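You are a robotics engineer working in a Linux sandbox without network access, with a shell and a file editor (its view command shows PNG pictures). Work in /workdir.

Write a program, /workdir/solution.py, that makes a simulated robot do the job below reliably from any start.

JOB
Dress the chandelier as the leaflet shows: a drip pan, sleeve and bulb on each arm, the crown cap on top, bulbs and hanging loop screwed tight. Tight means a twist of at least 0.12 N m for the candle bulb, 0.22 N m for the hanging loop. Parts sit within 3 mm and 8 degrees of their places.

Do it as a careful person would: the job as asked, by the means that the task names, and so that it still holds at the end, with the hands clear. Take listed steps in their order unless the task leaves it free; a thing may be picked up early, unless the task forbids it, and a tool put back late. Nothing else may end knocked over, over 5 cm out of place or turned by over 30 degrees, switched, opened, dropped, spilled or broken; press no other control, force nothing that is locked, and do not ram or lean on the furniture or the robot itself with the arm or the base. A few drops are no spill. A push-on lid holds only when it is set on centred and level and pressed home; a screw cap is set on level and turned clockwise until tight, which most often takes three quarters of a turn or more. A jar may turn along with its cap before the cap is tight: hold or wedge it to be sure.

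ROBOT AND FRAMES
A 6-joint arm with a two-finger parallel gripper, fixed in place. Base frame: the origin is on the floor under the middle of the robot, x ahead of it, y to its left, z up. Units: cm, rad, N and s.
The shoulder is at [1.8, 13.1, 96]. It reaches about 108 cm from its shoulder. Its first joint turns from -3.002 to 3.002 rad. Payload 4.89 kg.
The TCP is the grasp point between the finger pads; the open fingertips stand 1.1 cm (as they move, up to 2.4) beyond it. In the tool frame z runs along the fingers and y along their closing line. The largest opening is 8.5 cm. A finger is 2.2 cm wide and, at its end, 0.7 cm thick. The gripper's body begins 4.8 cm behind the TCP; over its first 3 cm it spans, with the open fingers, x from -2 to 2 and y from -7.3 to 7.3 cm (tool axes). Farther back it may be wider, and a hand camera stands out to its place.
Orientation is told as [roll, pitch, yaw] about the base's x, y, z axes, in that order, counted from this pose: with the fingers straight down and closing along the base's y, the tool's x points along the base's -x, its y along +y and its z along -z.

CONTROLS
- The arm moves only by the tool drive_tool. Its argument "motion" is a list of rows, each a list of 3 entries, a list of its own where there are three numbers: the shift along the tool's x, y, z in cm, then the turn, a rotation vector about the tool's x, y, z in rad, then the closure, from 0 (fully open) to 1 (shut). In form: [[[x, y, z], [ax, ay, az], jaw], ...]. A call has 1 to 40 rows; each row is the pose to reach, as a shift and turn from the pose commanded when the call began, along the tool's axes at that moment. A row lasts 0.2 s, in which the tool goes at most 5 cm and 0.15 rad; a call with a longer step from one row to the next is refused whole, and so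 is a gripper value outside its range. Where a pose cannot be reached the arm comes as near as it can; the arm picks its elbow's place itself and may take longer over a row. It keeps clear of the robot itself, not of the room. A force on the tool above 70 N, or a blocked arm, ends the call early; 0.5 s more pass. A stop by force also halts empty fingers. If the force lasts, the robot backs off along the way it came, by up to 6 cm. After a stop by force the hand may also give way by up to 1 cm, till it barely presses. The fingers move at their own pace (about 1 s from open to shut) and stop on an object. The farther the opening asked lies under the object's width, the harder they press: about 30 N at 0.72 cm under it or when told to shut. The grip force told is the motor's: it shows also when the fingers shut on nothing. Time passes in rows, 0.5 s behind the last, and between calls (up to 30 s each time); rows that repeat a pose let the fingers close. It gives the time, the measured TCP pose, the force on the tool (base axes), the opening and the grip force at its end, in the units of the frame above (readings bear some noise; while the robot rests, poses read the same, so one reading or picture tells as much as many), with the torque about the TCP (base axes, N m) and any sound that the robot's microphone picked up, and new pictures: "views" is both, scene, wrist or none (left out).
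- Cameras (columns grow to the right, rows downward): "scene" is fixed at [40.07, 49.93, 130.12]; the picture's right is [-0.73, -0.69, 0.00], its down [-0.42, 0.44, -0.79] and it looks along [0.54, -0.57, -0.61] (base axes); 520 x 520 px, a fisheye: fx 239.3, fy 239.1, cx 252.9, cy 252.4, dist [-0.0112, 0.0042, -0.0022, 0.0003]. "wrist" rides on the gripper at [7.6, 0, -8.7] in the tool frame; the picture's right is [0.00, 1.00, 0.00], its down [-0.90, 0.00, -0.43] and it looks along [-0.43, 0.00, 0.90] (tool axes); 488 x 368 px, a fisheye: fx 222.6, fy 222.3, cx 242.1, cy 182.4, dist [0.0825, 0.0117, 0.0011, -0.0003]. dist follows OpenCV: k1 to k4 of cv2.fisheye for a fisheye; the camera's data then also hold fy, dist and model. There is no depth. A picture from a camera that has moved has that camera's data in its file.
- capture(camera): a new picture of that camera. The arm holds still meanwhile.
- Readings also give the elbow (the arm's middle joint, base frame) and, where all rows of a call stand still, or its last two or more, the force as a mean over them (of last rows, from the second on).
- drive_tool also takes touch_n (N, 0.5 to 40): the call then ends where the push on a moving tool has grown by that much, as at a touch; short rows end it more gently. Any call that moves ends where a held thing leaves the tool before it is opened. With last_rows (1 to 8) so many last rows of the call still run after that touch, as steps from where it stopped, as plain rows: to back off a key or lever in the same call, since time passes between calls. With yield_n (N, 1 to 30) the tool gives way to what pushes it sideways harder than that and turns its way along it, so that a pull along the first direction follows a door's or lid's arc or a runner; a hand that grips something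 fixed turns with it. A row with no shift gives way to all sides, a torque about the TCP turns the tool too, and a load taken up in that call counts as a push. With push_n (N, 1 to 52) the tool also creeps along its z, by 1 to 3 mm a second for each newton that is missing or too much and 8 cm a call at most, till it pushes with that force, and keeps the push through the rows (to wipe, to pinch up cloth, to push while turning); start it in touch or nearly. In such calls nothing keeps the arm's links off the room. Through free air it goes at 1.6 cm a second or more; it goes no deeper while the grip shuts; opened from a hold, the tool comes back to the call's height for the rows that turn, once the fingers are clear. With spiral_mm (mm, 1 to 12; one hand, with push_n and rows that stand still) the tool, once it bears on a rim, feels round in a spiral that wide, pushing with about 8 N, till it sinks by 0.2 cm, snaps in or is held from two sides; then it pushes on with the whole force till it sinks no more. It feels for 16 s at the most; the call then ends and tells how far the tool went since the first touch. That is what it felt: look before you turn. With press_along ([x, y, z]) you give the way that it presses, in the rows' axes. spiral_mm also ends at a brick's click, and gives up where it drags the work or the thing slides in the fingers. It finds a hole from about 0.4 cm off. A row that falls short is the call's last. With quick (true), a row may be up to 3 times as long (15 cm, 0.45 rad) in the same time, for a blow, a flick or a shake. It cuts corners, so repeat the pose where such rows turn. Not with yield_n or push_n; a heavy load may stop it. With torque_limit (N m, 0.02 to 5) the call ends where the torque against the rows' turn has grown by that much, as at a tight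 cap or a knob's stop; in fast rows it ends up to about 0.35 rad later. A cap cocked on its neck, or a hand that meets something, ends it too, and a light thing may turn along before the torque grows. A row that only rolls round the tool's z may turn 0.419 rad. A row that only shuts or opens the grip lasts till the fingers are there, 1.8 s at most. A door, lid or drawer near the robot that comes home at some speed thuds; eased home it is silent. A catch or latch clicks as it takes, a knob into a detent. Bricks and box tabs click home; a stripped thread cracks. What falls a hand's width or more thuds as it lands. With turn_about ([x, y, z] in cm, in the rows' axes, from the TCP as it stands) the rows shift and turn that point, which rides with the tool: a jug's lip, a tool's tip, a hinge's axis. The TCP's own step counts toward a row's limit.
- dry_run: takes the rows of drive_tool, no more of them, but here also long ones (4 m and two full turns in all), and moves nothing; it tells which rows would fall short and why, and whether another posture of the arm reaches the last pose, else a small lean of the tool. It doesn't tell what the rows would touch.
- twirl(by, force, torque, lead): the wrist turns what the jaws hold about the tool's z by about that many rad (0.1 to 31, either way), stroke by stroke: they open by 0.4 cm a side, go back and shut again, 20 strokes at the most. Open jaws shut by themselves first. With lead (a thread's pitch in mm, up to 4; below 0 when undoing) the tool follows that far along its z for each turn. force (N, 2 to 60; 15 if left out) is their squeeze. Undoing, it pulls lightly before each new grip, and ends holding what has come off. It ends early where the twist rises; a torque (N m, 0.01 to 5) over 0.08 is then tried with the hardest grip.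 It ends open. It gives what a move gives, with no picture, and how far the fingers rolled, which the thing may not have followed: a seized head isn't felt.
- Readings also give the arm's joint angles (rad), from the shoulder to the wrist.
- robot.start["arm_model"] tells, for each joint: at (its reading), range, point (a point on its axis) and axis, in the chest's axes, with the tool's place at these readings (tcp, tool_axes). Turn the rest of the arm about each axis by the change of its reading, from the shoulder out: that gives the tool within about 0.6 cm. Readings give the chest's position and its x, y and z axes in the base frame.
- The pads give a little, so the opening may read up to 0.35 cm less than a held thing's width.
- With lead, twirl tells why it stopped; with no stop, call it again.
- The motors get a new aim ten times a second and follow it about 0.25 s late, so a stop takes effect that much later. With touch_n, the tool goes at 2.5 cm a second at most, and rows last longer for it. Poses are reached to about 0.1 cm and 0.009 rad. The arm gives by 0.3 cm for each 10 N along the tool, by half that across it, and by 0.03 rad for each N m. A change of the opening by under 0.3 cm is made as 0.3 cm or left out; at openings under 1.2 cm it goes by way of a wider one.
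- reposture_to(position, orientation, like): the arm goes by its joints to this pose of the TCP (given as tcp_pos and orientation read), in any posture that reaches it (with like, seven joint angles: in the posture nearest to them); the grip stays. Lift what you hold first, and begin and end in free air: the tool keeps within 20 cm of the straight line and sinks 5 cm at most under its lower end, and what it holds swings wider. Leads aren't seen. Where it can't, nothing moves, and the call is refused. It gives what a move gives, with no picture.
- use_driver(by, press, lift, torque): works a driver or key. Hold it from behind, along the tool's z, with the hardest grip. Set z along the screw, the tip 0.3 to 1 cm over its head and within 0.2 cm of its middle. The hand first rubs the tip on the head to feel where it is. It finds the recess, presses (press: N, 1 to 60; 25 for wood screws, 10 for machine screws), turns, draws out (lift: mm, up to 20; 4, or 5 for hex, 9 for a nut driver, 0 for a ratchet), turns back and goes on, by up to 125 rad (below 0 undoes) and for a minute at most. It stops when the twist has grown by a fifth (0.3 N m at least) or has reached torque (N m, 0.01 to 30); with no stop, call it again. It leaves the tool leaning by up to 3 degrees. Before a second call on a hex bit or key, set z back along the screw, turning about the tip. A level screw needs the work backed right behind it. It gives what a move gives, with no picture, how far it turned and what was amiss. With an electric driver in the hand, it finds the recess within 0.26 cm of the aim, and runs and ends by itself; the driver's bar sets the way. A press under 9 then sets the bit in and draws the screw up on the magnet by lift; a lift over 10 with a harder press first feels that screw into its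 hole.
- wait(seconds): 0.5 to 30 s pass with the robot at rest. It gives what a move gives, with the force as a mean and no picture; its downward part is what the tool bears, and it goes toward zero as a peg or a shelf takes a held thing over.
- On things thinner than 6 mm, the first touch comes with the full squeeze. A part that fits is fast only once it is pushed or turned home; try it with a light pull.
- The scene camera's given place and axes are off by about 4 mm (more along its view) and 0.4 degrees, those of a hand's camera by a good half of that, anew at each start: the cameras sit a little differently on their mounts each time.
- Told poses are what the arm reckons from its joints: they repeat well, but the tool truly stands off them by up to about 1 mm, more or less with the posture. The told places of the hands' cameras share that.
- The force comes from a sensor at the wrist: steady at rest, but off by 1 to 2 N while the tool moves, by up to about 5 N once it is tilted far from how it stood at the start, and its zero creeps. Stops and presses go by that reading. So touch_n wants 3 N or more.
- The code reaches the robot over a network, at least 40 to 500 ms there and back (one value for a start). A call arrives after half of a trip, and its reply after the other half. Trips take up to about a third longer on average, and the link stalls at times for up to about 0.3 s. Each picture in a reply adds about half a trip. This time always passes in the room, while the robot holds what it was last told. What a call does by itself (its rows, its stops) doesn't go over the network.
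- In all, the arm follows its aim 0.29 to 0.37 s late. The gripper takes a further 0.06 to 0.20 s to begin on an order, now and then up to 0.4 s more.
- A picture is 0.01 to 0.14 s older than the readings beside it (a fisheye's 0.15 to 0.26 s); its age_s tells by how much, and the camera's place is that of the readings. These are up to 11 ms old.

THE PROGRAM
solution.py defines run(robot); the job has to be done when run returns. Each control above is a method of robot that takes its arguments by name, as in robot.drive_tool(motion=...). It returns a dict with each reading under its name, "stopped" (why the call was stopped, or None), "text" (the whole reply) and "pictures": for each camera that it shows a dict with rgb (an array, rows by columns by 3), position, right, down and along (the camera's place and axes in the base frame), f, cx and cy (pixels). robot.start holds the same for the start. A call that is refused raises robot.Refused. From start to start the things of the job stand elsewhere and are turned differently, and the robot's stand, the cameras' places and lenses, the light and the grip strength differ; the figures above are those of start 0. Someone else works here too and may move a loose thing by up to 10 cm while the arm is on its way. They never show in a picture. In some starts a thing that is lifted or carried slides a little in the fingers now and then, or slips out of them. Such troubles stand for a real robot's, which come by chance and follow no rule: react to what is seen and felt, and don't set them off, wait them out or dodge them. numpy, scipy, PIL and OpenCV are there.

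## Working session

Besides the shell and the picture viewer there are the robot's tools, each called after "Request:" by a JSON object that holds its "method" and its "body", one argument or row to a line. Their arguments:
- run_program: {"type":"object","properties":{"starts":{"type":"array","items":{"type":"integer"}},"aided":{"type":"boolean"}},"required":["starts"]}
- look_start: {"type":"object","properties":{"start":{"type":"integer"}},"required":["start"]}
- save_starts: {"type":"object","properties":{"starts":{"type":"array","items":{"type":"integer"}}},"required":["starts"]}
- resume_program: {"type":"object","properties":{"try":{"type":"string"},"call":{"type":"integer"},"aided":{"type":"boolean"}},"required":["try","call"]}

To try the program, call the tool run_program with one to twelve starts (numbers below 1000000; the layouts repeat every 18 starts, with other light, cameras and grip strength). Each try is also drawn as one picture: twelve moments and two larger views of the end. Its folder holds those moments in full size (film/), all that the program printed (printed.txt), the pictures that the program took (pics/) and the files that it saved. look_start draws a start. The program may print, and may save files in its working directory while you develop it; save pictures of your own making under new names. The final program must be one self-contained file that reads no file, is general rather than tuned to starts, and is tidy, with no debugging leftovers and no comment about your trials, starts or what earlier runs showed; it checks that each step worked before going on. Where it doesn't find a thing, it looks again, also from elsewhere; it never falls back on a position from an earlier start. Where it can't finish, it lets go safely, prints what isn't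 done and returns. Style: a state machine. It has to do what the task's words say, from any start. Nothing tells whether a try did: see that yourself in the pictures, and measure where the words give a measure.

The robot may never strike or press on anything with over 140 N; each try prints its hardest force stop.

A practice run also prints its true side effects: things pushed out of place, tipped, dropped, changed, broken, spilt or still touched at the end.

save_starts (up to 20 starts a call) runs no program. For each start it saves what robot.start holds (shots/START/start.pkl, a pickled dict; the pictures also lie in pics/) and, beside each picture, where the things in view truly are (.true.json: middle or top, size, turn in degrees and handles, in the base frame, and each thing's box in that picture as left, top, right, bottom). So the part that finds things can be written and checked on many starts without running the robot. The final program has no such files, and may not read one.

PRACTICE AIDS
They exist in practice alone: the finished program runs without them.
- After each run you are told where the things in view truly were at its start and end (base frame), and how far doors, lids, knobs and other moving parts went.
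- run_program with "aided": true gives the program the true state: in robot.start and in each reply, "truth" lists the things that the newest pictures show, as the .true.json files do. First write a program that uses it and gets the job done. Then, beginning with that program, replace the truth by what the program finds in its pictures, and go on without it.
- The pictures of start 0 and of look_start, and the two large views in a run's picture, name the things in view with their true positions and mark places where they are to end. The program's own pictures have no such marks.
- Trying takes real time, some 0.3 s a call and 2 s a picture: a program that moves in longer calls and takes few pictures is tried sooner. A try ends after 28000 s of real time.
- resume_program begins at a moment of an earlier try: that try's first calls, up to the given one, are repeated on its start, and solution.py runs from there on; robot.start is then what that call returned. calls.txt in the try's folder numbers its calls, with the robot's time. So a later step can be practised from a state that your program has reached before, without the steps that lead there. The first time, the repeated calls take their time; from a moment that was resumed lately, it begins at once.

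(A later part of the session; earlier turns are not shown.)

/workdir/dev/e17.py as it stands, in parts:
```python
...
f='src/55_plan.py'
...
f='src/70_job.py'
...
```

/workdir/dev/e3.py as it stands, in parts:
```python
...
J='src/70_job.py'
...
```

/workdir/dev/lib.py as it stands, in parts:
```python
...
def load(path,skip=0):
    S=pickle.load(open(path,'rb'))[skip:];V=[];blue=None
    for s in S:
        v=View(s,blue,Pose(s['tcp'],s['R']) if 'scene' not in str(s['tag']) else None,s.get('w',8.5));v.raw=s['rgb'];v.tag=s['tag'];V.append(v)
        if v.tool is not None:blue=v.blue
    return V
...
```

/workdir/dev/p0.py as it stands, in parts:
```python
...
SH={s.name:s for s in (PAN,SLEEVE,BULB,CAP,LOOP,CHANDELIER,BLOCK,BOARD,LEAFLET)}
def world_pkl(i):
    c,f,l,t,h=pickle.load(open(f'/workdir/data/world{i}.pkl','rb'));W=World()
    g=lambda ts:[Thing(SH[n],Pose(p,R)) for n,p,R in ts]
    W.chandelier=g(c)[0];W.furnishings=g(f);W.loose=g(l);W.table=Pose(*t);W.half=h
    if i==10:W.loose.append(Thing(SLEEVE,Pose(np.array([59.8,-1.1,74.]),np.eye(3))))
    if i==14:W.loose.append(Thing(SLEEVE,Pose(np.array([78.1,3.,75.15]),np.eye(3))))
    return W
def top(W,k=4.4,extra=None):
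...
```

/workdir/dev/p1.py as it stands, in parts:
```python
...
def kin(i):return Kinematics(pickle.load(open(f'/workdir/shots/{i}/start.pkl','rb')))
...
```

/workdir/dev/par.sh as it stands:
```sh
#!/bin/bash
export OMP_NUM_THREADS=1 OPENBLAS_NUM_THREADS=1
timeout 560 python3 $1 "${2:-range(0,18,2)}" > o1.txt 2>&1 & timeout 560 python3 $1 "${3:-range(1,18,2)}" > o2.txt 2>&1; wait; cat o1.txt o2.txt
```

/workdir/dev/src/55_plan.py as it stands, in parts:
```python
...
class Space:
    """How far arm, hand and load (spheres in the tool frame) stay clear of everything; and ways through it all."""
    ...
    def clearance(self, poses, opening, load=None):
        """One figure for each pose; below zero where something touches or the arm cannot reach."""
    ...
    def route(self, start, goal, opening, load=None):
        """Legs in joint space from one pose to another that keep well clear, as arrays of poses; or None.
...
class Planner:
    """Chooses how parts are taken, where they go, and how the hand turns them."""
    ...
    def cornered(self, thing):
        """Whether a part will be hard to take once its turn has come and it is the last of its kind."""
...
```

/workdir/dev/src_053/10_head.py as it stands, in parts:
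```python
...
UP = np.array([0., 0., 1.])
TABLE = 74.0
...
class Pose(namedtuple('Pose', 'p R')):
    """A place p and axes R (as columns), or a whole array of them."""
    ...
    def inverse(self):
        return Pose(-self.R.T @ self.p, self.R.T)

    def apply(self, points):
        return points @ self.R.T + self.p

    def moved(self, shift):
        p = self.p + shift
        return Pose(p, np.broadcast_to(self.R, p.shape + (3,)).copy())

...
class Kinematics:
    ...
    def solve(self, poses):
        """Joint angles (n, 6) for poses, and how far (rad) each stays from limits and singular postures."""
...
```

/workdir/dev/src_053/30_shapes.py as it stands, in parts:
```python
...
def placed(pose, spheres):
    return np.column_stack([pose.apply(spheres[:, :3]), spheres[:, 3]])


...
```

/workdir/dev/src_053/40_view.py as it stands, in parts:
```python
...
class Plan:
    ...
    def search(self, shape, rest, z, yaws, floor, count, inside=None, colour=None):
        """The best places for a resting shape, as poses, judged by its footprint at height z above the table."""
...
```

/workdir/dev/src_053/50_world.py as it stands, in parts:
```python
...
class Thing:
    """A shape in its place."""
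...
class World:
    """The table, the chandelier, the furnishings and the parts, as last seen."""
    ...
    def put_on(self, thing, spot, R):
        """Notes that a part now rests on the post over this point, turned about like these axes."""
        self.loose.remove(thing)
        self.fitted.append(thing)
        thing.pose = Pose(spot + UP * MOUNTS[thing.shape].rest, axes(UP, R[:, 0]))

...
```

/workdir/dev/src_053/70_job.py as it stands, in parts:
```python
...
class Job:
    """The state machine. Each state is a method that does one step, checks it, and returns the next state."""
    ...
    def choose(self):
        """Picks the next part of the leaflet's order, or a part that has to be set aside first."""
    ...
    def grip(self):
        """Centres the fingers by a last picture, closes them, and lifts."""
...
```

```bash
cd /workdir/dev; cat src/30_shapes.py; grep -h "left the tool" ../runs/0{32,33,35,37,42,47,48,50,54,56}_start*/printed.txt | cut -d: -f1 | sort | uniq -c
```

```text
# ---------------------------------------------------------------- the things

def lathe(*profile, at=(0, 0)):
    """Points on the surface of revolution with these (radius, height) corners."""
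    a = np.linspace(0, 2 * np.pi, 40, endpoint=False)
    return np.vstack([np.column_stack([at[0] + r * np.cos(a), at[1] + r * np.sin(a), 0 * a + z]) for r, z in profile])


def corners(low, high):
    return np.array(list(itertools.product(*zip(low, high))), float)


def hoop(radius, z, size, n):
    """Spheres (rows of x, y, z, radius) round a level circle."""
    return np.array([[*(radius * heading(2 * np.pi * i / n))[:2], z, size] for i in range(n)])


def beads(*path):
    """Overlapping spheres along a path of (x, y, z, radius)."""
    path = np.array(path, float)
    return np.vstack([np.linspace(a, b, 2 + int(np.linalg.norm((b - a)[:3]) / min(a[3], b[3])), endpoint=False)
                      for a, b in zip(path, path[1:])] + [path[-1:]])


def slab(length, width, top, size):
    """Spheres that fill a plate up to its top."""
    x, y = (np.linspace(size * .8 - s / 2, s / 2 - size * .8, round(s / size / 1.3)) for s in (length, width))
    return np.array([[a, b, top - size * .85, size] for a in x for b in y])


def placed(pose, spheres):
    return np.column_stack([pose.apply(spheres[:, :3]), spheres[:, 3]])


def fourfold(spheres):
    return np.vstack([placed(Pose(np.zeros(3), turn(UP * i * np.pi / 2)), spheres) for i in range(4)])


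# A shape has convex pieces, each with its colour, for its outline; spheres for clearance; and its ways of resting.
# A part's own z is its axis, and its origin is the end that goes on first.
@dataclass(eq=False)
class Shape:
    name: str
    pieces: list
    spheres: np.ndarray
    rests: list = field(default_factory=list)


UPRIGHT = Pose(np.zeros(3), np.eye(3))


def upside_down(height):
    return Pose(UP * height, turn([np.pi, 0, 0]))


def lying(middle, height, droop=0.):
    """Resting along x, with the axis at this height at its middle."""
    R = turn([0, np.pi / 2 + droop, 0]) @ turn(UP * np.pi / 2)
    return Pose(UP * height - R @ (UP * middle), R)


GLASS = [(.9, 2.2), (1.42, 3.3), (1.68, 4.3), (1.74, 5.15), (1.66, 6.1), (1.42, 7.2), (.92, 8.5), (.28, 9.6), (.1, 9.7)]
RING = placed(Pose(UP * 3.9, turn([np.pi / 2, 0, 0])), hoop(1.695, 0, .385, 32))
BALL = np.array([heading(i * 2.4) * math.sqrt(1 - z * z) + UP * z for i, z in enumerate(np.linspace(-1, 1, 60))])

PAN = Shape('drip pan', [('bronze', lathe((1.9, 0), (2.81, .75), (2.81, 1.6)))],
            np.vstack([hoop(2.4, 1.2, .45, 24), hoop(1.6, .55, .5, 14)]), [UPRIGHT, upside_down(1.6)])
SLEEVE = Shape('candle sleeve', [('pale', lathe((1.26, 0), (1.26, 7.12)))],
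               np.vstack([beads((0, 0, 1.2, 1.28), (0, 0, 5.9, 1.28)), hoop(.9, 6.8, .38, 10), hoop(.9, .3, .38, 10)]),
               [UPRIGHT, lying(3.55, 1.2)])
BULB = Shape('candle bulb', [('white', lathe(*GLASS)), ('white', lathe((.85, 1.5), (.9, 2.3))),
                             ('pale', lathe((.25, 0), (.53, .4), (.53, 1.6)))],
             beads((0, 0, .5, .58), (0, 0, 1.3, .6), (0, 0, 2.2, 1.05), (0, 0, 3.5, 1.45), (0, 0, 5.15, 1.75),
                   (0, 0, 7, 1.42), (0, 0, 8.4, .92), (0, 0, 9.3, .42)), [lying(4.85, 1.73)])
CAP = Shape('crown cap', [('bronze', lathe((2.38, 0), (2.38, .91), (.9, 1.5)))],
            np.vstack([hoop(1.98, .48, .47, 20), hoop(1.1, .9, .55, 10)]), [UPRIGHT, upside_down(1.5)])
LOOP = Shape('hanging loop', [('pale', lathe((1.4, 0), (1.4, .9), (1.15, 1.55), (.7, 2.2))),
                              ('pale', (RING[:, None, :3] + .385 * BALL).reshape(-1, 3))],
             np.vstack([RING, hoop(.97, .45, .47, 10), [[0, 0, 1.15, 1.2]]]), [lying(3., 1., .227), UPRIGHT])
ORDER = [PAN] * 4 + [SLEEVE] * 4 + [BULB] * 4 + [CAP, LOOP]

SOCKET_RADIUS, SOCKET_TOP, STUD_TOP = 14., 15.88, 25.92
SOCKET = Shape('socket', [('dark', lathe((.9, 8.78), (.9, SOCKET_TOP)))],
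               np.vstack([beads((0, 0, 9.4, .95), (0, 0, SOCKET_TOP - .9, .95)), hoop(.6, SOCKET_TOP - .3, .35, 8)]))
STUD = Shape('stud', [('brass', lathe((.47, 23.3), (.47, STUD_TOP)))],
             beads((0, 0, 23.5, .5), (0, 0, STUD_TOP - .4, .5)))
SOCKETS = Shape('sockets', [('dark', SOCKET.pieces[0][1] + SOCKET_RADIUS * heading(i * np.pi / 2)) for i in range(4)],
                fourfold(SOCKET.spheres + (SOCKET_RADIUS, 0, 0, 0)))
DIAGONAL = Pose(np.zeros(3), turn(UP * np.pi / 4))
ARM = [(2.4, 6), (3.4, 7), (4.65, 7.3), (5.7, 6.55), (8.2, 4), (9.5, 3), (11, 2.6), (12.5, 3.05), (13.4, 4.2),
       (14, 6.3), (14, 8)]
WIRE = [(7.4, 4.9), (6.5, 7.85), (5.9, 11.1), (5.4, 18.1), (4.9, 20.4), (3.75, 21.7), (2.3, 22.1)]
BRANCH = np.vstack([beads(*((r, 0, z, .48) for r, z in ARM)), beads(*((r, 0, z, .45) for r, z in WIRE)),
                    hoop(.8, 8.4, .45, 8) + (SOCKET_RADIUS, 0, 0, 0), [[6.9, 0, .75, .58]]])
STEM = np.vstack([beads((0, 0, 1, 1.7), (0, 0, 6, 2.1)), hoop(2, 7.4, .7, 14), beads((0, 0, 8, .9), (0, 0, 21, .9)),
                  hoop(1.3, 22.5, .85, 10), hoop(1.3, 21.6, .85, 10)])
FOOT = Shape('foot', [('dark', DIAGONAL.apply(corners((-6, -6, 0), (6, 6, .6))))],
             placed(DIAGONAL, slab(12, 12, .85, .6)))
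CHANDELIER = Shape('chandelier', SOCKETS.pieces + STUD.pieces + FOOT.pieces,
                   np.vstack([SOCKETS.spheres, STUD.spheres, fourfold(BRANCH), STEM, FOOT.spheres]))

BLOCK = Shape('bulb block', [('wood', corners((-14, -3, 0), (14, 3, 2.6)))],
              np.vstack([slab(28, 6, 2.6, .65), slab(28, 6, 1.4, .65)]))
BOARD = Shape('peg board', [('wood', corners((-14, -3, 0), (14, 3, 1.2)))],
              np.vstack([slab(28, 6, 1.2, .65)] + [[[x, 0, 2.1, .75]] for x in (-11, -3.65, 3.65, 11)]))
LEANING = Pose(np.array([0, 9.1, 12.7]), turn([.947, 0, 0]))
LEAFLET = Shape('leaflet', [('white', LEANING.apply(corners((-20.9, -15.6, -.1), (20.9, 15.6, 0)))),
                            ('white', corners((-20.9, 0, 0), (20.9, 18.2, .1)))],
                np.vstack([placed(LEANING, slab(42.4, 31.8, .4, 1.4)), beads((-20, 2, 0, 1.3), (-20, 17.5, 0, 1.3)),
                           beads((20, 2, 0, 1.3), (20, 17.5, 0, 1.3))]))


def station(height, tilt=0.):
    return Pose(UP * height, turn([tilt, 0, 0]))


# A grip closes across the z axis of a frame in the part, centred on its origin unless aside says otherwise. Its pitch,
# in degrees, is the angle between the fingers and this axis, positive with the camera low: best, least and greatest.
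# Skew is how many degrees the pads may be off parallel to it.
# A part goes onto the chandelier only in a firm grip; the others serve to move it out of a corner.
Grip = namedtuple('Grip', 'frame width best least most firm skew aside', defaults=(False, 0., 0.))
EYE = station(3.9, -1.798)
GRIPS = {PAN: [Grip(station(1.3), 5.55, 0, 0, 48, True), Grip(station(.4, np.pi), 5.55, 45, 0, 50)],
         SLEEVE: [Grip(station(6.), 2.5, 10, 0, 150, True, 7), Grip(station(4.4), 2.5, 45, 30, 150, True, 7)],
         BULB: [Grip(station(5.15), 3.45, 45, 0, 150, True), Grip(station(7.2), 3.3, 90, 25, 150),
                Grip(station(3.2), 3.3, 90, 25, 150), Grip(station(.3), 1.3, 90, 60, 155)],
         CAP: [Grip(station(.7), 4.7, 0, 0, 30, True), Grip(station(.9), 4.7, 30, 30, 55),
               Grip(station(.3, np.pi), 4.7, 48, 0, 55)],
         LOOP: [Grip(station(.7), 2.6, 68, 60, 155, True), Grip(station(.3), 2.8, 110, 60, 160, skew=15),
                Grip(EYE, 4.15, 0, 0, 30), Grip(EYE, 1.45, 0, 0, 30, aside=1.4), Grip(EYE, 1.45, 0, 0, 30, aside=-1.4)]}
# A loop that stands on its nut is taken from above, with its ring between the fingers; on the stud also from the side.
STRADDLES = [Grip(station(.7), 2.6, 15, 0, 45, True), GRIPS[LOOP][0]]
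# A sleeve is taken by its very end, straight or slanting, to lengthen the hand.
HOOKS = [Grip(station(6.9), 2.5, pitch, abs(pitch) - 15, abs(pitch) + 15) for pitch in (0, 40, -40, 70, -70)]

# An upturned part topples right way up when it is set on edge, tilted by no more than this.
TOPPLES = {PAN: 1.32, CAP: 1.05}

# How a part is mounted: what shows of its post; and the heights of its origin above the table where it meets the
# post, below which it is surely on, where it comes to rest, and where it ends.
Mount = namedtuple('Mount', 'post entry caught rest home')
SLEEVED = Shape('sleeved socket', [('pale', lathe((1.26, 9.4), (1.26, 16.27)))], SOCKET.spheres)
CAPPED = Shape('capped stud', STUD.pieces + [('bronze', CAP.pieces[0][1] + UP * 23.27)], STUD.spheres)
MOUNTS = {PAN: Mount(SOCKET, SOCKET_TOP, 13., 8.8, 8.8),
          SLEEVE: Mount(SOCKET, SOCKET_TOP, 12.5, 9.15, 9.15),
          BULB: Mount(SLEEVED, 16.3, 15.95, 15.55, 14.85),
          CAP: Mount(STUD, STUD_TOP, 23.9, 23.27, 23.27),
          LOOP: Mount(CAPPED, STUD_TOP, 25.78, 25.6, 24.7)}

# How a part is screwed: the height on it that the fingertips reach down to, its width there, the openings that hold
# and clear it, the hand's tilts in degrees, the thread's lead per turn, and the twist in N m that it is given.
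Thread = namedtuple('Thread', 'height width holding clearing tilts lead twist')
NOTCHES = 144       # steps of the hand in one turn
THREADS = {BULB: Thread(3.9, 3.45, 2.8, 5., (0, 8, 16, 24, 32, 40), .25, .19),
           LOOP: Thread(2.75, .77, 0., 5.5, (0,), .15, .38)}
      7 carry
     22 grip
```

```bash
cd /workdir/dev; cp -r src src_055; cat p1.py | head -20; cat > ca1.py <<'E'
from p1 import *
def snap(W):
    g=lambda ts:[(t.shape.name,np.array(t.pose.p),np.array(t.pose.R)) for t in ts]
    return g([W.chandelier]),g(W.furnishings),g(W.loose),g(W.fitted),tuple(W.table),W.half
def dry(i):
    W=world_pkl(i);K=kin(i);J=Job.__new__(Job);J.world,J.kinematics,J.planner=W,K,Planner(K,W);J.setbacks=0;out=[]
    J.awkward=[t for t in W.loose if J.planner.cornered(t)]
    while True:
        r=J.choose()
        if r==J.finish:break
        p,t=J.pick,J.thing;held=p.pose.inverse()*p.part;t.pose=p.part
        if J.towing:far,pts=J.towing;far.pose=far.pose.moved(pts[-2]-pts[0])
        ends=(J.planner.set_downs if J.aside else J.planner.deliveries)(t,held,p.grip.width);d=ends[0]
        out.append(dict(layout=i,world=snap(W),which=W.loose.index(t),held=tuple(held),width=p.grip.width,pick=tuple(p.pose),laden=[tuple(a) for a in p.laden],
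                        aside=J.aside,ends=[(e.cost,tuple(e.look)) for e in ends[:40]]))
        if J.aside:
            t.pose=d.release*held;t.pose=t.pose.moved(UP*(TABLE-t.lowest));J.awkward=[x for x in J.awkward if x is not t]
            if J.towing:J.awkward=[t for t in W.loose if J.planner.cornered(t)]
        else:W.put_on(t,d.spot,np.eye(3));t.slack=False;J.setbacks=0
    pickle.dump(out,open(f'/workdir/data/carries{i}.pkl','wb'));print(i,len(out),flush=True)
for i in eval(sys.argv[1]):dry(i)
E
time ./par.sh ca1.py
```

```text
from p0 import *
def kin(i):return Kinematics(pickle.load(open(f'/workdir/shots/{i}/start.pkl','rb')))
def sim(i):
    W=world_pkl(i);P=Planner(kin(i),W);t0=time.time();o=f'{i}:'
    for shape in ORDER:
        c=[t for t in W.loose if t.shape is shape]
        ps=[p for p in (P.fetch(t) for t in c) if p] or [p for p in (P.fetch(t,True) for t in c) if p]
        if not ps:
            t=c[0];o+=f" [{shape.name.split()[1]} NONE picks={len(P.picks(t,fine=True))} at {t.middle.round(0)}]";spot=W.posts(shape)[0]
        else:
            p=min(ps,key=lambda p:p.cost);t=p.thing;d=P.deliveries(t,p.pose.inverse()*p.part,p.grip.width,W.posts(shape))[0];spot=d.spot
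            e,l=P.leave(p);r=P.space(t).route(l[-1],d.look,p.grip.width,placed(p.pose.inverse(),t.spheres))
            o+=f" {shape.name.split()[1][0]}{p.pitch:.0f}/{p.cost:.1f}"+('' if r else 'NOROUTE')
        W.loose.remove(t);t.pose=Pose(spot+UP*MOUNTS[shape].home,np.eye(3));W.fitted.append(t)
    print(o,f'{time.time()-t0:.0f}s',flush=True)
if __name__=='__main__':
    for i in eval(sys.argv[1]):sim(i)
0 17
2 17
4 16
6 16
8 16
10 14
12 18
14 18
16 15
1 16
3 15
5 16
7 17
9 16
11 14
13 16
15 17
17 15
real	5m50.978s
user	9m4.583s
sys	1m24.403s
```

```bash
cd /workdir/dev; cat > ca2.py <<'E'
from p1 import *
def cases(i):
    K=kin(i)
    for n,c in enumerate(pickle.load(open(f'/workdir/data/carries{i}.pkl','rb'))):
        W=World();g=lambda ts:[Thing(SH[n],Pose(p,R)) for n,p,R in ts]
        ch,W.furnishings,W.loose,W.fitted=map(g,c['world'][:4]);W.chandelier=ch[0];W.table=Pose(*c['world'][4]);W.half=c['world'][5]
        t=W.loose[c['which']];c.update(W=W,K=K,thing=t,n=n,held=Pose(*c['held']),start=Pose(*c['laden'][-1]),goal=Pose(*c['ends'][0][1]))
        c['load']=placed(c['held'],t.shape.spheres);c['space']=Space(K,W,t)
        yield c
def track(c,legs):
    P=Pose(np.vstack([l.p for l in legs]),np.vstack([l.R for l in legs]));m=c['load'][:,:3].mean(0)
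    return P.p+P.R@m
def stats(c,pts):
    W=c['W'];loc=(pts-W.table.p)@W.table.R;ds=np.linalg.norm(np.diff(pts,axis=0),axis=1);h=loc[1:,2]
    inset=np.minimum(W.half[0]-abs(loc[1:,0]),W.half[1]+loc[1:,1])
    risk=1/(1+np.exp(np.clip((inset-.45*h)/(1+.2*h),-30,30)))
    return ds.sum(),h.max(),(h*ds).sum()/ds.sum(),inset.min(),(risk*ds).sum()
def plot(c,tracks,k=3.4):
    im=top(c['W'],k);T=c['W'].table.inverse();f=lambda p:(int((p[0]+64)*k),int((40-p[1])*k))
    for pts in tracks:
        loc=T.apply(pts)
        for a,b in zip(loc,loc[1:]):cv2.line(im,f(a),f(b),tuple(int(x) for x in cv2.applyColorMap(np.uint8([[min(255,a[2]*255/50)]]),cv2.COLORMAP_JET)[0,0]),2)
    cv2.putText(im,str(c['layout']),(5,16),0,.6,(0,0,0),2);return im
if __name__=='__main__':
  for i in eval(sys.argv[1]):
    o=[];S=[];tr=[];t0=time.time()
    for c in cases(i):
        if not c['n']:c0=c
        legs=c['space'].route(c['start'],c['goal'],c['width'],c['load'])
        if not legs:o.append('NONE');continue
        pts=track(c,legs);s=stats(c,pts);S.append(s);tr.append(pts);o.append(f"{c['thing'].shape.name.split()[1][0]}{s[0]:.0f}/{s[1]:.0f}/{s[3]:.0f}/{s[4]:.0f}")
    S=np.array(S);print(i,*o,f'| len {S[:,0].sum():.0f} h {S[:,2].mean():.1f} risk {S[:,4].sum():.0f} t {time.time()-t0:.0f}',flush=True)
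    cv2.imwrite(f'/tmp/route{i}.png',plot(c0,tr))
E
time ./par.sh ca2.py; python3 - <<'E'
import cv2,numpy as np
ims=[cv2.imread(f'/tmp/route{i}.png') for i in range(18)]
cv2.imwrite('/tmp/a.png',np.vstack([np.hstack(ims[i:i+3]) for i in range(0,18,3)]))
E
```

```text
0 b17/9/4/3 b31/18/21/0 b9/11/40/0 p32/26/24/1 p29/19/13/3 p67/26/9/17 p57/33/3/15 s42/22/18/1 s15/22/11/4 s81/29/12/25 s75/36/17/12 b78/38/14/3 b87/38/14/17 b41/24/14/2 b41/31/26/2 c68/29/10/15 l69/39/16/4 | len 838 h 19.5 risk 124 t 1
2 b74/30/15/1 b46/22/27/0 p137/50/12/16 p78/33/8/11 p97/33/10/16 p71/29/15/15 p61/26/13/1 s59/32/15/8 s30/22/15/2 s122/61/3/57 s52/36/16/13 b69/24/16/4 b48/24/12/4 b41/31/32/1 b64/38/17/10 c62/29/22/7 l78/46/27/7 | len 1188 h 23.3 risk 172 t 2
4 l42/14/15/0 p68/26/15/0 p30/19/16/1 p80/29/9/28 p35/26/11/7 s30/22/17/0 s44/36/15/10 s81/54/14/33 s69/29/3/31 b76/38/24/6 b22/24/2/14 b83/56/0/52 b31/15/13/1 b40/24/14/1 c44/29/26/2 l81/39/15/6 | len 858 h 21.4 risk 193 t 1
6 l66/11/11/0 b27/8/11/0 p76/33/20/8 p18/22/10/6 p76/29/11/23 p80/29/17/9 s42/22/5/19 s63/29/13/15 s40/22/22/1 s52/36/21/4 b81/38/17/13 b60/38/4/27 b83/31/4/15 b73/46/2/33 c27/29/23/2 l83/46/11/8 | len 949 h 21.1 risk 182 t 2
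8 b60/23/12/1 l53/21/27/0 p63/38/8/24 p34/19/18/0 p40/26/5/17 p56/21/17/3 s14/22/34/0 s14/22/11/3 s27/24/13/3 s72/36/4/16 b55/38/21/10 b41/24/11/4 b46/24/10/1 b89/38/9/20 c48/29/16/2 l64/39/27/4 | len 777 h 19.8 risk 109 t 1
10 p76/33/6/16 p25/19/15/1 p46/26/4/26 p69/26/10/4 s39/22/18/1 s46/29/11/10 s63/36/5/21 s61/24/5/29 b75/38/-5/28 b75/31/19/1 b82/38/16/16 b69/46/4/30 c49/29/20/4 l42/32/24/3 | len 819 h 21.6 risk 192 t 1
12 b83/22/20/2 s127/32/5/18 p47/26/7/16 p30/26/31/0 p60/27/10/17 p30/19/20/0 s86/36/6/22 s27/22/5/13 s85/44/3/30 s39/32/27/2 b71/38/13/15 b67/31/10/10 b33/8/24/0 b32/24/24/0 b29/8/11/0 b79/38/22/2 c27/29/12/9 l76/46/18/13 | len 1028 h 20.0 risk 168 t 1
14 b108/40/6/50 b81/30/11/23 s98/32/11/15 p25/19/14/2 p40/19/5/14 p31/19/19/0 p54/33/21/5 s31/25/25/1 s67/23/10/22 s29/26/14/5 s62/36/15/5 b42/24/11/4 b49/31/14/9 b114/61/12/20 b30/24/27/0 c48/36/6/24 l118/30/14/26 l86/46/6/14 | len 1111 h 21.3 risk 242 t 2
16 b75/30/11/2 p33/19/18/0 p42/19/10/2 p23/19/15/1 p70/33/19/11 s16/22/26/0 s20/22/10/6 s51/29/7/19 s44/24/11/12 b87/38/22/7 b23/24/12/3 b103/59/16/30 b44/24/11/1 c51/29/20/4 l81/39/27/6 | len 762 h 20.8 risk 104 t 1
1 b64/22/12/0 p29/19/26/0 p64/26/11/15 p63/26/6/24 p75/41/12/6 s17/22/17/1 s42/22/20/1 s23/22/5/12 s71/29/3/32 b73/38/24/5 b80/56/12/34 b64/31/11/13 b48/24/5/2 c53/29/26/3 l26/7/20/0 l83/46/12/10 | len 875 h 20.2 risk 157 t 1
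3 p76/33/13/6 p24/19/13/2 p67/29/17/12 p79/29/18/8 s45/22/7/2 s48/28/3/23 s21/22/4/12 s56/36/27/3 b70/36/15/11 b72/46/16/17 b52/31/13/1 b26/8/6/3 b91/46/11/10 c33/29/21/4 l78/46/25/8 | len 837 h 21.7 risk 123 t 1
5 b42/14/12/0 c66/29/27/1 p55/33/8/14 p29/19/23/0 p27/19/12/2 p18/22/5/9 s19/22/35/0 s50/29/10/12 s34/24/17/1 s59/33/7/16 b68/38/25/3 b48/30/24/3 b69/30/10/26 b92/38/12/19 c62/29/23/4 l66/46/14/12 | len 804 h 20.9 risk 122 t 1
7 b71/28/15/1 c61/29/24/1 p37/21/23/1 p34/19/9/4 p93/51/10/39 p38/29/30/0 s21/22/4/8 s48/29/8/5 s18/22/16/1 s16/22/37/0 b84/38/3/25 b46/24/10/15 b40/31/37/0 b13/8/11/0 b57/31/11/4 c50/29/24/2 l66/32/19/6 | len 793 h 19.0 risk 114 t 1
9 b78/21/12/3 p42/19/14/2 p46/26/12/1 p27/19/17/1 p77/33/10/14 s75/24/12/9 s19/22/21/0 s13/22/14/2 s45/22/1/25 b55/24/12/3 b77/38/4/20 b44/24/16/2 b28/8/5/3 b76/38/11/13 c40/36/11/15 l57/39/24/4 | len 799 h 18.8 risk 116 t 1
11 p31/21/29/0 p40/19/10/6 p68/26/10/23 p51/26/6/17 s38/22/16/0 s28/22/5/7 s44/29/11/12 s44/22/12/9 b69/31/14/4 b58/31/14/8 b86/31/14/27 b97/47/11/10 c55/29/20/6 l77/39/24/6 | len 787 h 20.9 risk 135 t 2
13 l88/39/13/16 p43/19/9/1 p65/21/10/17 p85/26/6/33 p60/26/19/0 s51/29/6/6 s49/32/13/10 s59/36/13/13 s30/24/12/9 b76/31/10/24 b44/35/12/16 b53/24/25/0 b32/15/8/4 b52/31/11/2 c26/29/22/1 l82/46/13/12 | len 895 h 20.6 risk 164 t 1
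15 b61/32/26/2 l79/29/12/8 p72/26/6/20 p49/26/15/1 p33/19/7/7 p30/26/27/0 s35/22/19/0 s36/29/9/14 s41/24/11/10 s46/29/28/1 b43/31/26/1 b69/38/13/14 b39/31/4/12 b108/31/7/29 b88/38/24/4 c55/43/16/9 l94/46/11/10 | len 977 h 21.0 risk 143 t 1
17 b98/31/12/6 p73/33/4/20 p37/19/11/3 p46/28/16/12 p64/26/20/3 s41/22/7/2 s19/22/3/7 s23/22/11/2 s49/29/1/15 b90/38/17/9 b54/31/-4/30 b21/24/6/9 b89/38/12/2 c38/29/25/2 l77/46/7/11 | len 821 h 20.2 risk 133 t 1
real	0m58.996s
user	1m48.426s
sys	0m0.159s
```

View /tmp/a.png

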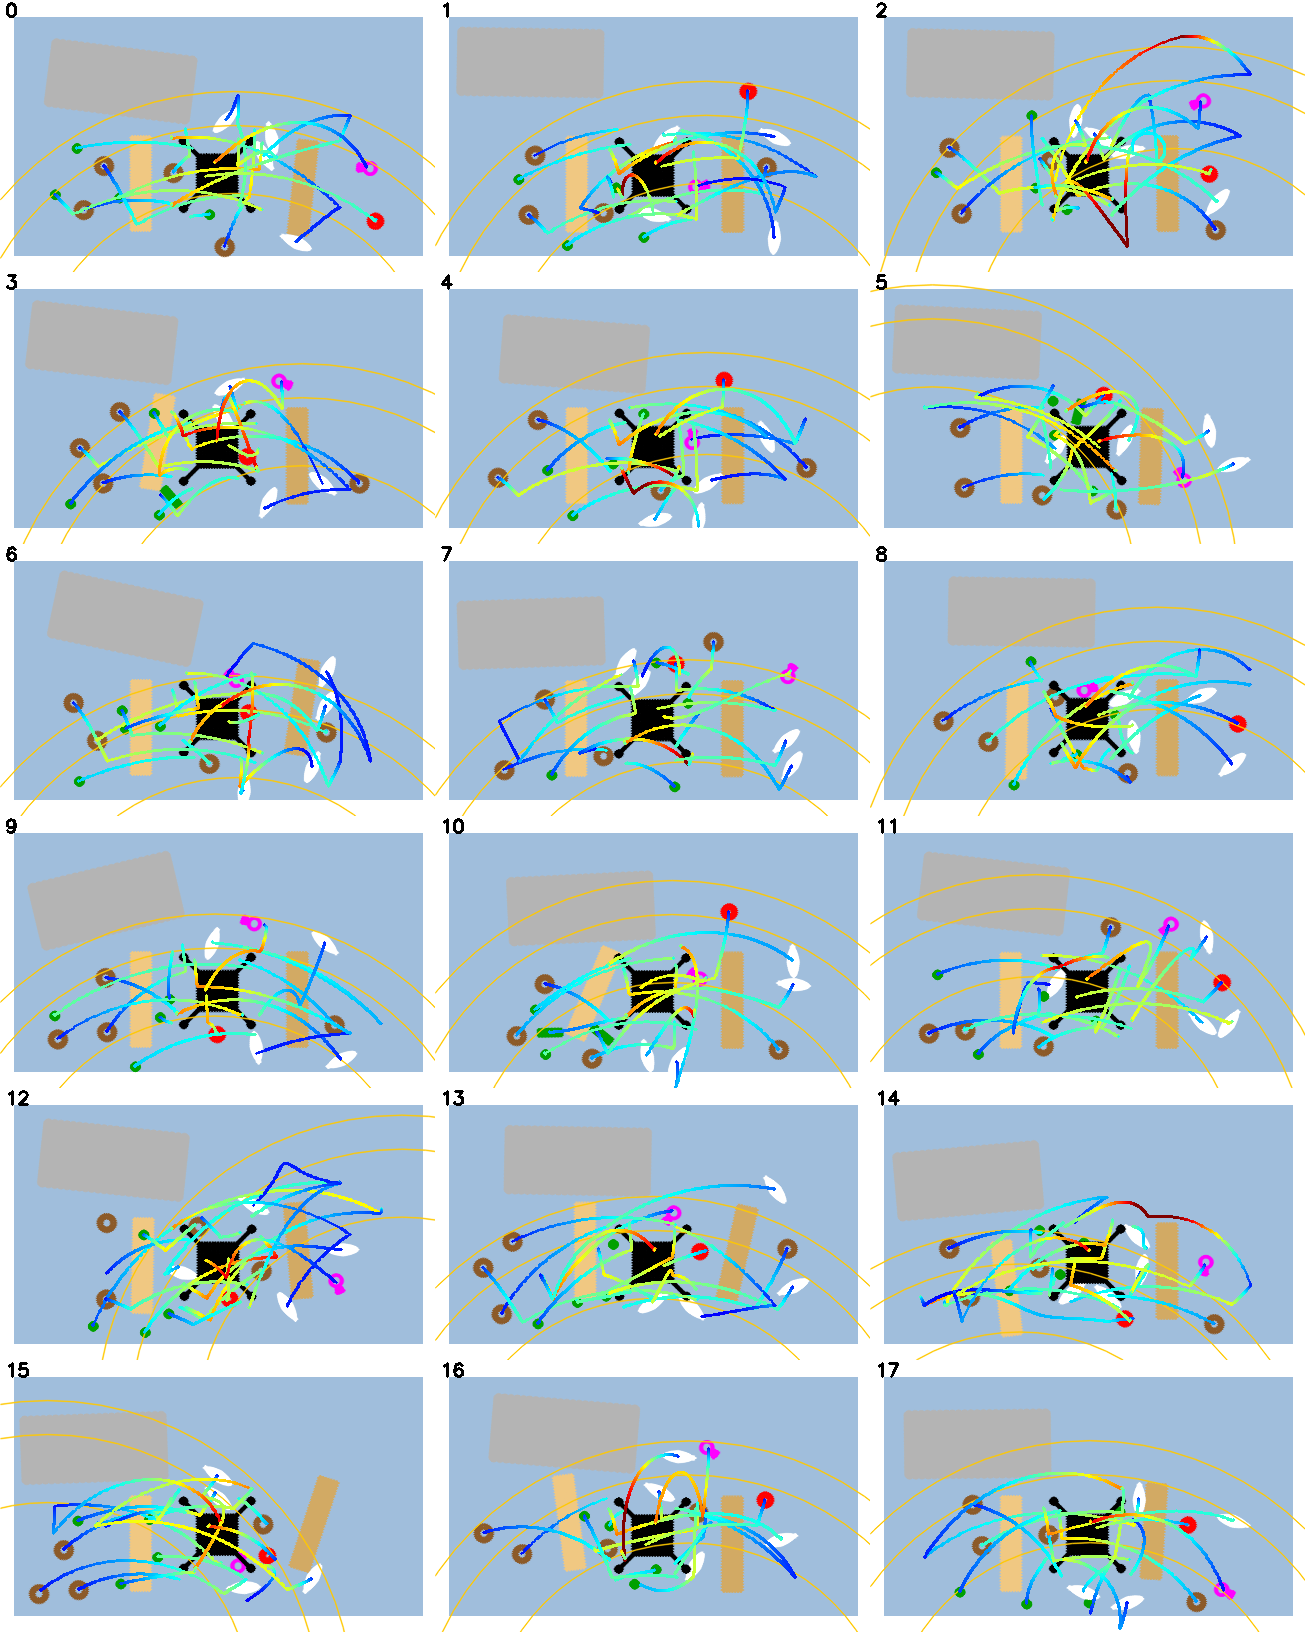

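```bash
cd /workdir/dev; cat drops.py; cat > ca3.py <<'E'
import glob,re,pickle,numpy as np
np.set_printoptions(precision=1,suppress=True,linewidth=200)
for f in sorted(glob.glob('/workdir/runs/*/log.txt')):
    run=f.split('/')[-2]
    if run[:3]<'021':continue
    st='';ev=[]
    for l in open(f):
        if l.startswith('=='):st=l.split()
        if l.startswith('   #') and 'held thing left' in l:
            p=np.array(re.search(r'\[([^]]*)\]',l).group(1).split(),float)
            if p[2]>81:ev.append((int(l.split()[0][1:]),' '.join(st[6:8]),st[1],p))
    if not ev:continue
    try:R=pickle.load(open(f.replace('log.txt','rec.pkl'),'rb'))
    except Exception:continue
    for call,name,state,p in ev:
        before=[t for r in R if r['call']<call and r['truth'] for t in r['truth'] if t['name']==name][-40:]
        after=[t for r in R if call<r['call']<call+70 and r['truth'] for t in r['truth'] if t['name']==name]
        seen=[t for r in R if r['call']<call and r['truth'] for t in r['truth'] if t['name']==name]
        new=[t for t in after if not any(np.linalg.norm(np.array(t['centre'])-np.array(b['centre']))<.5 for b in seen)]
        c=np.array(new[0]['centre']) if new else None
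        print(run,state,name,p,'h %.0f'%(p[2]-74),c,'' if c is None else 'd %.0f'%np.linalg.norm((c-p)[:2]))
E
timeout 200 python3 ca3.py
```

```text
import glob,re,sys,pickle,numpy as np
for d in sorted(glob.glob(f'/workdir/runs/{sys.argv[1]}_*')):
    R=pickle.load(open(d+'/rec.pkl','rb'));L=open(d+'/log.txt').read().split('\n');call=0;out=[]
    for i,l in enumerate(L):
        m=re.match(r'   #(\d+)',l)
        if m:call=int(m.group(1))
        if l.startswith('DROP'):
            name=' '.join(l.split()[1:3]);p=np.array(re.search(r'\[([^]]*)\]',l).group(1).split(),float);tilt=l.split()[-1]
            before=[r for r in R if r['call']<=call][-1];after=[r for r in R if r['call']>call and r['state']=='survey'][:11]
            old=[np.array(t['centre']) for r in [r for r in R if r['call']<=call][-30:] for t in r['truth'] or [] if t['name']==name]
            new=[t for r in after for t in r['truth'] or [] if t['name']==name and min(np.linalg.norm(o-t['centre']) for o in old)>.7]
            t=new[-1] if new else None
            out.append(f"{name.split()[1]} h{p[2]-74:.0f} t{tilt[:-2]} -> "+(f"d{np.linalg.norm((t['centre']-p)[:2]):.0f} z{t['centre'][2]} t{t['tilt']}" if t else '?'))
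    print(d[-7:],' | '.join(out))
021_start13 carry drip pan [85.4 33.4 86.1] h 12 [82.4 30.1 74.8] d 4
021_start9 insert candle bulb [68.4 49.  98.5] h 25 None 
024_start0 grip candle bulb [ 54.  -13.4  86. ] h 12 [51.  -1.3 75.7] d 12
024_start0 carry candle bulb [51.  -2.8 85.1] h 11 [58.8 22.6 75.7] d 27
024_start0 carry crown cap [ 63.9 -32.   98.2] h 24 None 
025_start31 carry drip pan [56.5 40.6 93.8] h 20 [59.8 39.9 74.8] d 3
028_start57 grip drip pan [61.  58.6 81.3] h 7 [64.2 61.1 74.8] d 4
030_start77 grip candle bulb [56.8  3.  82.7] h 9 [57.7  5.5 75.7] d 3
030_start77 carry drip pan [56.4 24.7 87.2] h 13 [54.6 25.1 74.8] d 2
030_start78 carry candle bulb [ 43.2 -84.8  81.9] h 8 [ 47.  -84.1  75.7] d 4
030_start89 grip candle sleeve [65.2 -5.1 85.8] h 12 [68.6  1.2 75.1] d 7
031_start82 grip candle sleeve [62.3 -7.8 82.2] h 8 [62.4 -7.1 75.1] d 1
041_start68 carry candle bulb [ 67.9 -24.1  88.3] h 14 None 
043_start12 carry drip pan [ 89.8 -42.3  87.4] h 13 [ 89.7 -43.1  74.8] d 1
043_start140 carry candle bulb [ 74.5 -22.1  96.5] h 22 [27.4 -3.8  1.7] d 51
043_start15 carry hanging loop [58.8 -3.6 89.9] h 16 [66.2 -3.9 75. ] d 7
046_start104 carry candle bulb [ 74.5 -16.2  97.8] h 24 [ 78.  -23.2  75.7] d 8
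049_start2 grip candle bulb [ 38.5 -58.5  82.9] h 9 [ 34.8 -55.3  75.7] d 5
051_start0 carry candle bulb [74.8 33.8 90.3] h 16 [55.4 65.1 75.7] d 37
051_start13 carry candle bulb [79.7 30.  91.3] h 17 [86.5 37.  75.7] d 10
051_start9 insert candle bulb [53.9 61.5 95.4] h 21 [76.5 80.1 75.7] d 29
052_start0 grip candle bulb [ 73.2 -11.2  81. ] h 7 [75.7 -8.2 75.7] d 4
052_start13 grip candle sleeve [64.8 22.2 85.4] h 11 [68.9  7.2 95.9] d 16
055_start15 carry hanging loop [ 64.2 -63.6  98.2] h 24 [ 80.3 -75.   75. ] d 20
055_start33 carry drip pan [ 59.8 -64.8  88.8] h 15 [ 58.2 -65.1  74.8] d 2
```

```bash
cd /workdir/dev; cat > ca4.py <<'E'
from ca2 import *
LEVERS=np.array((90,90,60,30,30,12))
def exposure(self,q,middle):
    poses=self.kinematics.chain(q.reshape(-1,6))[0]
    points=((poses.p+poses.R@middle-self.world.table.p)@self.world.table.R).reshape(*q.shape[:-1],3)
    x,y,z=np.moveaxis(points,-1,0)
    inset=np.minimum(self.world.half[0]-abs(x),self.world.half[1]+y)
    harm=(np.maximum(z,11)/11)**1.5*(1+6*np.exp(-inset/10))
    stride=np.linalg.norm(np.diff(points,axis=-2),axis=-1)+.3*np.linalg.norm(np.diff(q,axis=-2)*LEVERS,axis=-1)
    return ((harm[...,1:]+harm[...,:-1])/2*stride).sum(-1)
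def lowered(self,legs,opening,load,R=70,KK=60):
    chance,chain=self.world.chance,self.kinematics.chain
    q=np.vstack([self.kinematics.solve(leg)[0] for leg in legs]);middle=load[:,:3].mean(0)
    places=np.arange(len(q));need=np.minimum(self.clearance(chain(q)[0],opening,load),self.ROOMY)-.05
    taper=np.minimum(np.minimum(places,places[::-1])/6,1);few=np.append(places[:-1:3],-1)
    for size in np.geomspace(12,2,R):
        middles=chance.choice(places,(KK,1));widths=chance.uniform(.06,.4,(KK,1))*len(q)+2
        bumps=np.exp(-((places-middles)/widths)**2)*taper
        smooth=scipy.ndimage.gaussian_filter1d(q-np.linspace(q[0],q[-1],len(q)),chance.uniform(2,12),axis=0,mode='constant')+np.linspace(q[0],q[-1],len(q))
        bent=q+bumps[...,None]*(chance.normal(0,size,(KK,1,6))/LEVERS*.5+chance.uniform(0,1,(KK,1,1))*(smooth-q))
        cost=exposure(self,np.vstack([q[None],bent])[:,few],middle)
        ok=(cost[1:]<cost[0])&((abs(np.diff(bent,axis=1))@LEVERS).max(1)<2.5)
        order=[i for i in np.argsort(cost[1:]) if ok[i]]
        if not order:continue
        cl=self.clearance(chain(bent[order,middles[order,0]])[0],opening,load)>=need[middles[order,0]]
        for i in np.array(order)[cl][:4]:
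            if (self.clearance(chain(bent[i,::4])[0],opening,load)>=need[::4]).all() and (self.clearance(chain(bent[i])[0],opening,load)>=need).all():
                q=bent[i];break
    return [chain(q)[0]]
import scipy.ndimage
def expo(c,legs):
    return exposure(c['space'],np.vstack([c['K'].solve(l)[0] for l in legs]),c['load'][:,:3].mean(0))
if __name__=='__main__':
  for i in eval(sys.argv[1]):
    o=[];S=[];tr=[];t0=time.time()
    for c in cases(i):
        if not c['n']:c0=c
        legs=c['space'].route(c['start'],c['goal'],c['width'],c['load']);e0=expo(c,legs);s0=stats(c,track(c,legs))
        legs=lowered(c['space'],legs,c['width'],c['load']);e1=expo(c,legs)
        pts=track(c,legs);s=stats(c,pts);S.append([*s0,e0,*s,e1]);tr.append(pts);o.append(f"{c['thing'].shape.name.split()[1][0]}{e0:.0f}>{e1:.0f}/{s[1]:.0f}")
    S=np.array(S);print(i,*o,'| len',S[:,[0,6]].sum(0).round(),'h',S[:,[2,8]].mean(0).round(1),'risk',S[:,[4,10]].sum(0).round(),'E',S[:,[5,11]].sum(0).round(),f't {time.time()-t0:.0f}',flush=True)
    cv2.imwrite(f'/tmp/route{i}.png',plot(c0,tr))
E
time ./par.sh ca4.py "[12,4]" "[14,2]"
```

```text
12 b380>179/20 s987>253/11 p567>283/20 p170>68/20 p692>334/20 p115>110/19 s965>417/25 s400>233/22 s1029>307/24 s253>66/22 b725>402/28 b438>220/24 b65>60/8 b105>94/24 b79>79/8 b363>185/24 c372>266/29 l717>282/32 | len [1028.  857.] h [20.  14.4] risk [168.  53.] E [8423. 3838.] t 24
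4 l125>82/8 p260>150/19 p145>114/19 p996>342/21 p336>201/19 s125>103/22 s539>172/22 s1656>348/22 s958>441/25 b571>174/24 b389>311/24 b2401>415/24 b143>93/8 b158>136/24 c253>181/29 l633>402/34 | len [858. 694.] h [21.4 14.9] risk [193.  50.] E [9689. 3665.] t 23
14 b1579>391/12 b813>378/20 s712>129/13 p115>105/19 p322>200/19 p98>85/19 p399>146/20 s173>64/22 s674>325/22 s374>139/22 s537>252/24 b247>222/24 b504>211/24 b1252>248/24 b144>77/24 c900>337/29 l1107>469/27 l738>332/35 | len [1111.  844.] h [21.3 15. ] risk [242.  52.] E [10687.  4110.] t 27
2 b312>107/10 b206>92/18 p1170>133/10 p677>205/19 p847>307/20 p766>383/22 p252>145/19 s454>121/22 s180>134/22 s3637>491/28 s636>265/22 b398>240/24 b299>216/24 b221>101/24 b745>353/27 c493>267/29 l679>380/34 | len [1188.  924.] h [23.3 14.7] risk [172.  30.] E [11973.  3940.] t 31
real	1m10.899s
user	2m4.375s
sys	0m1.245s
```

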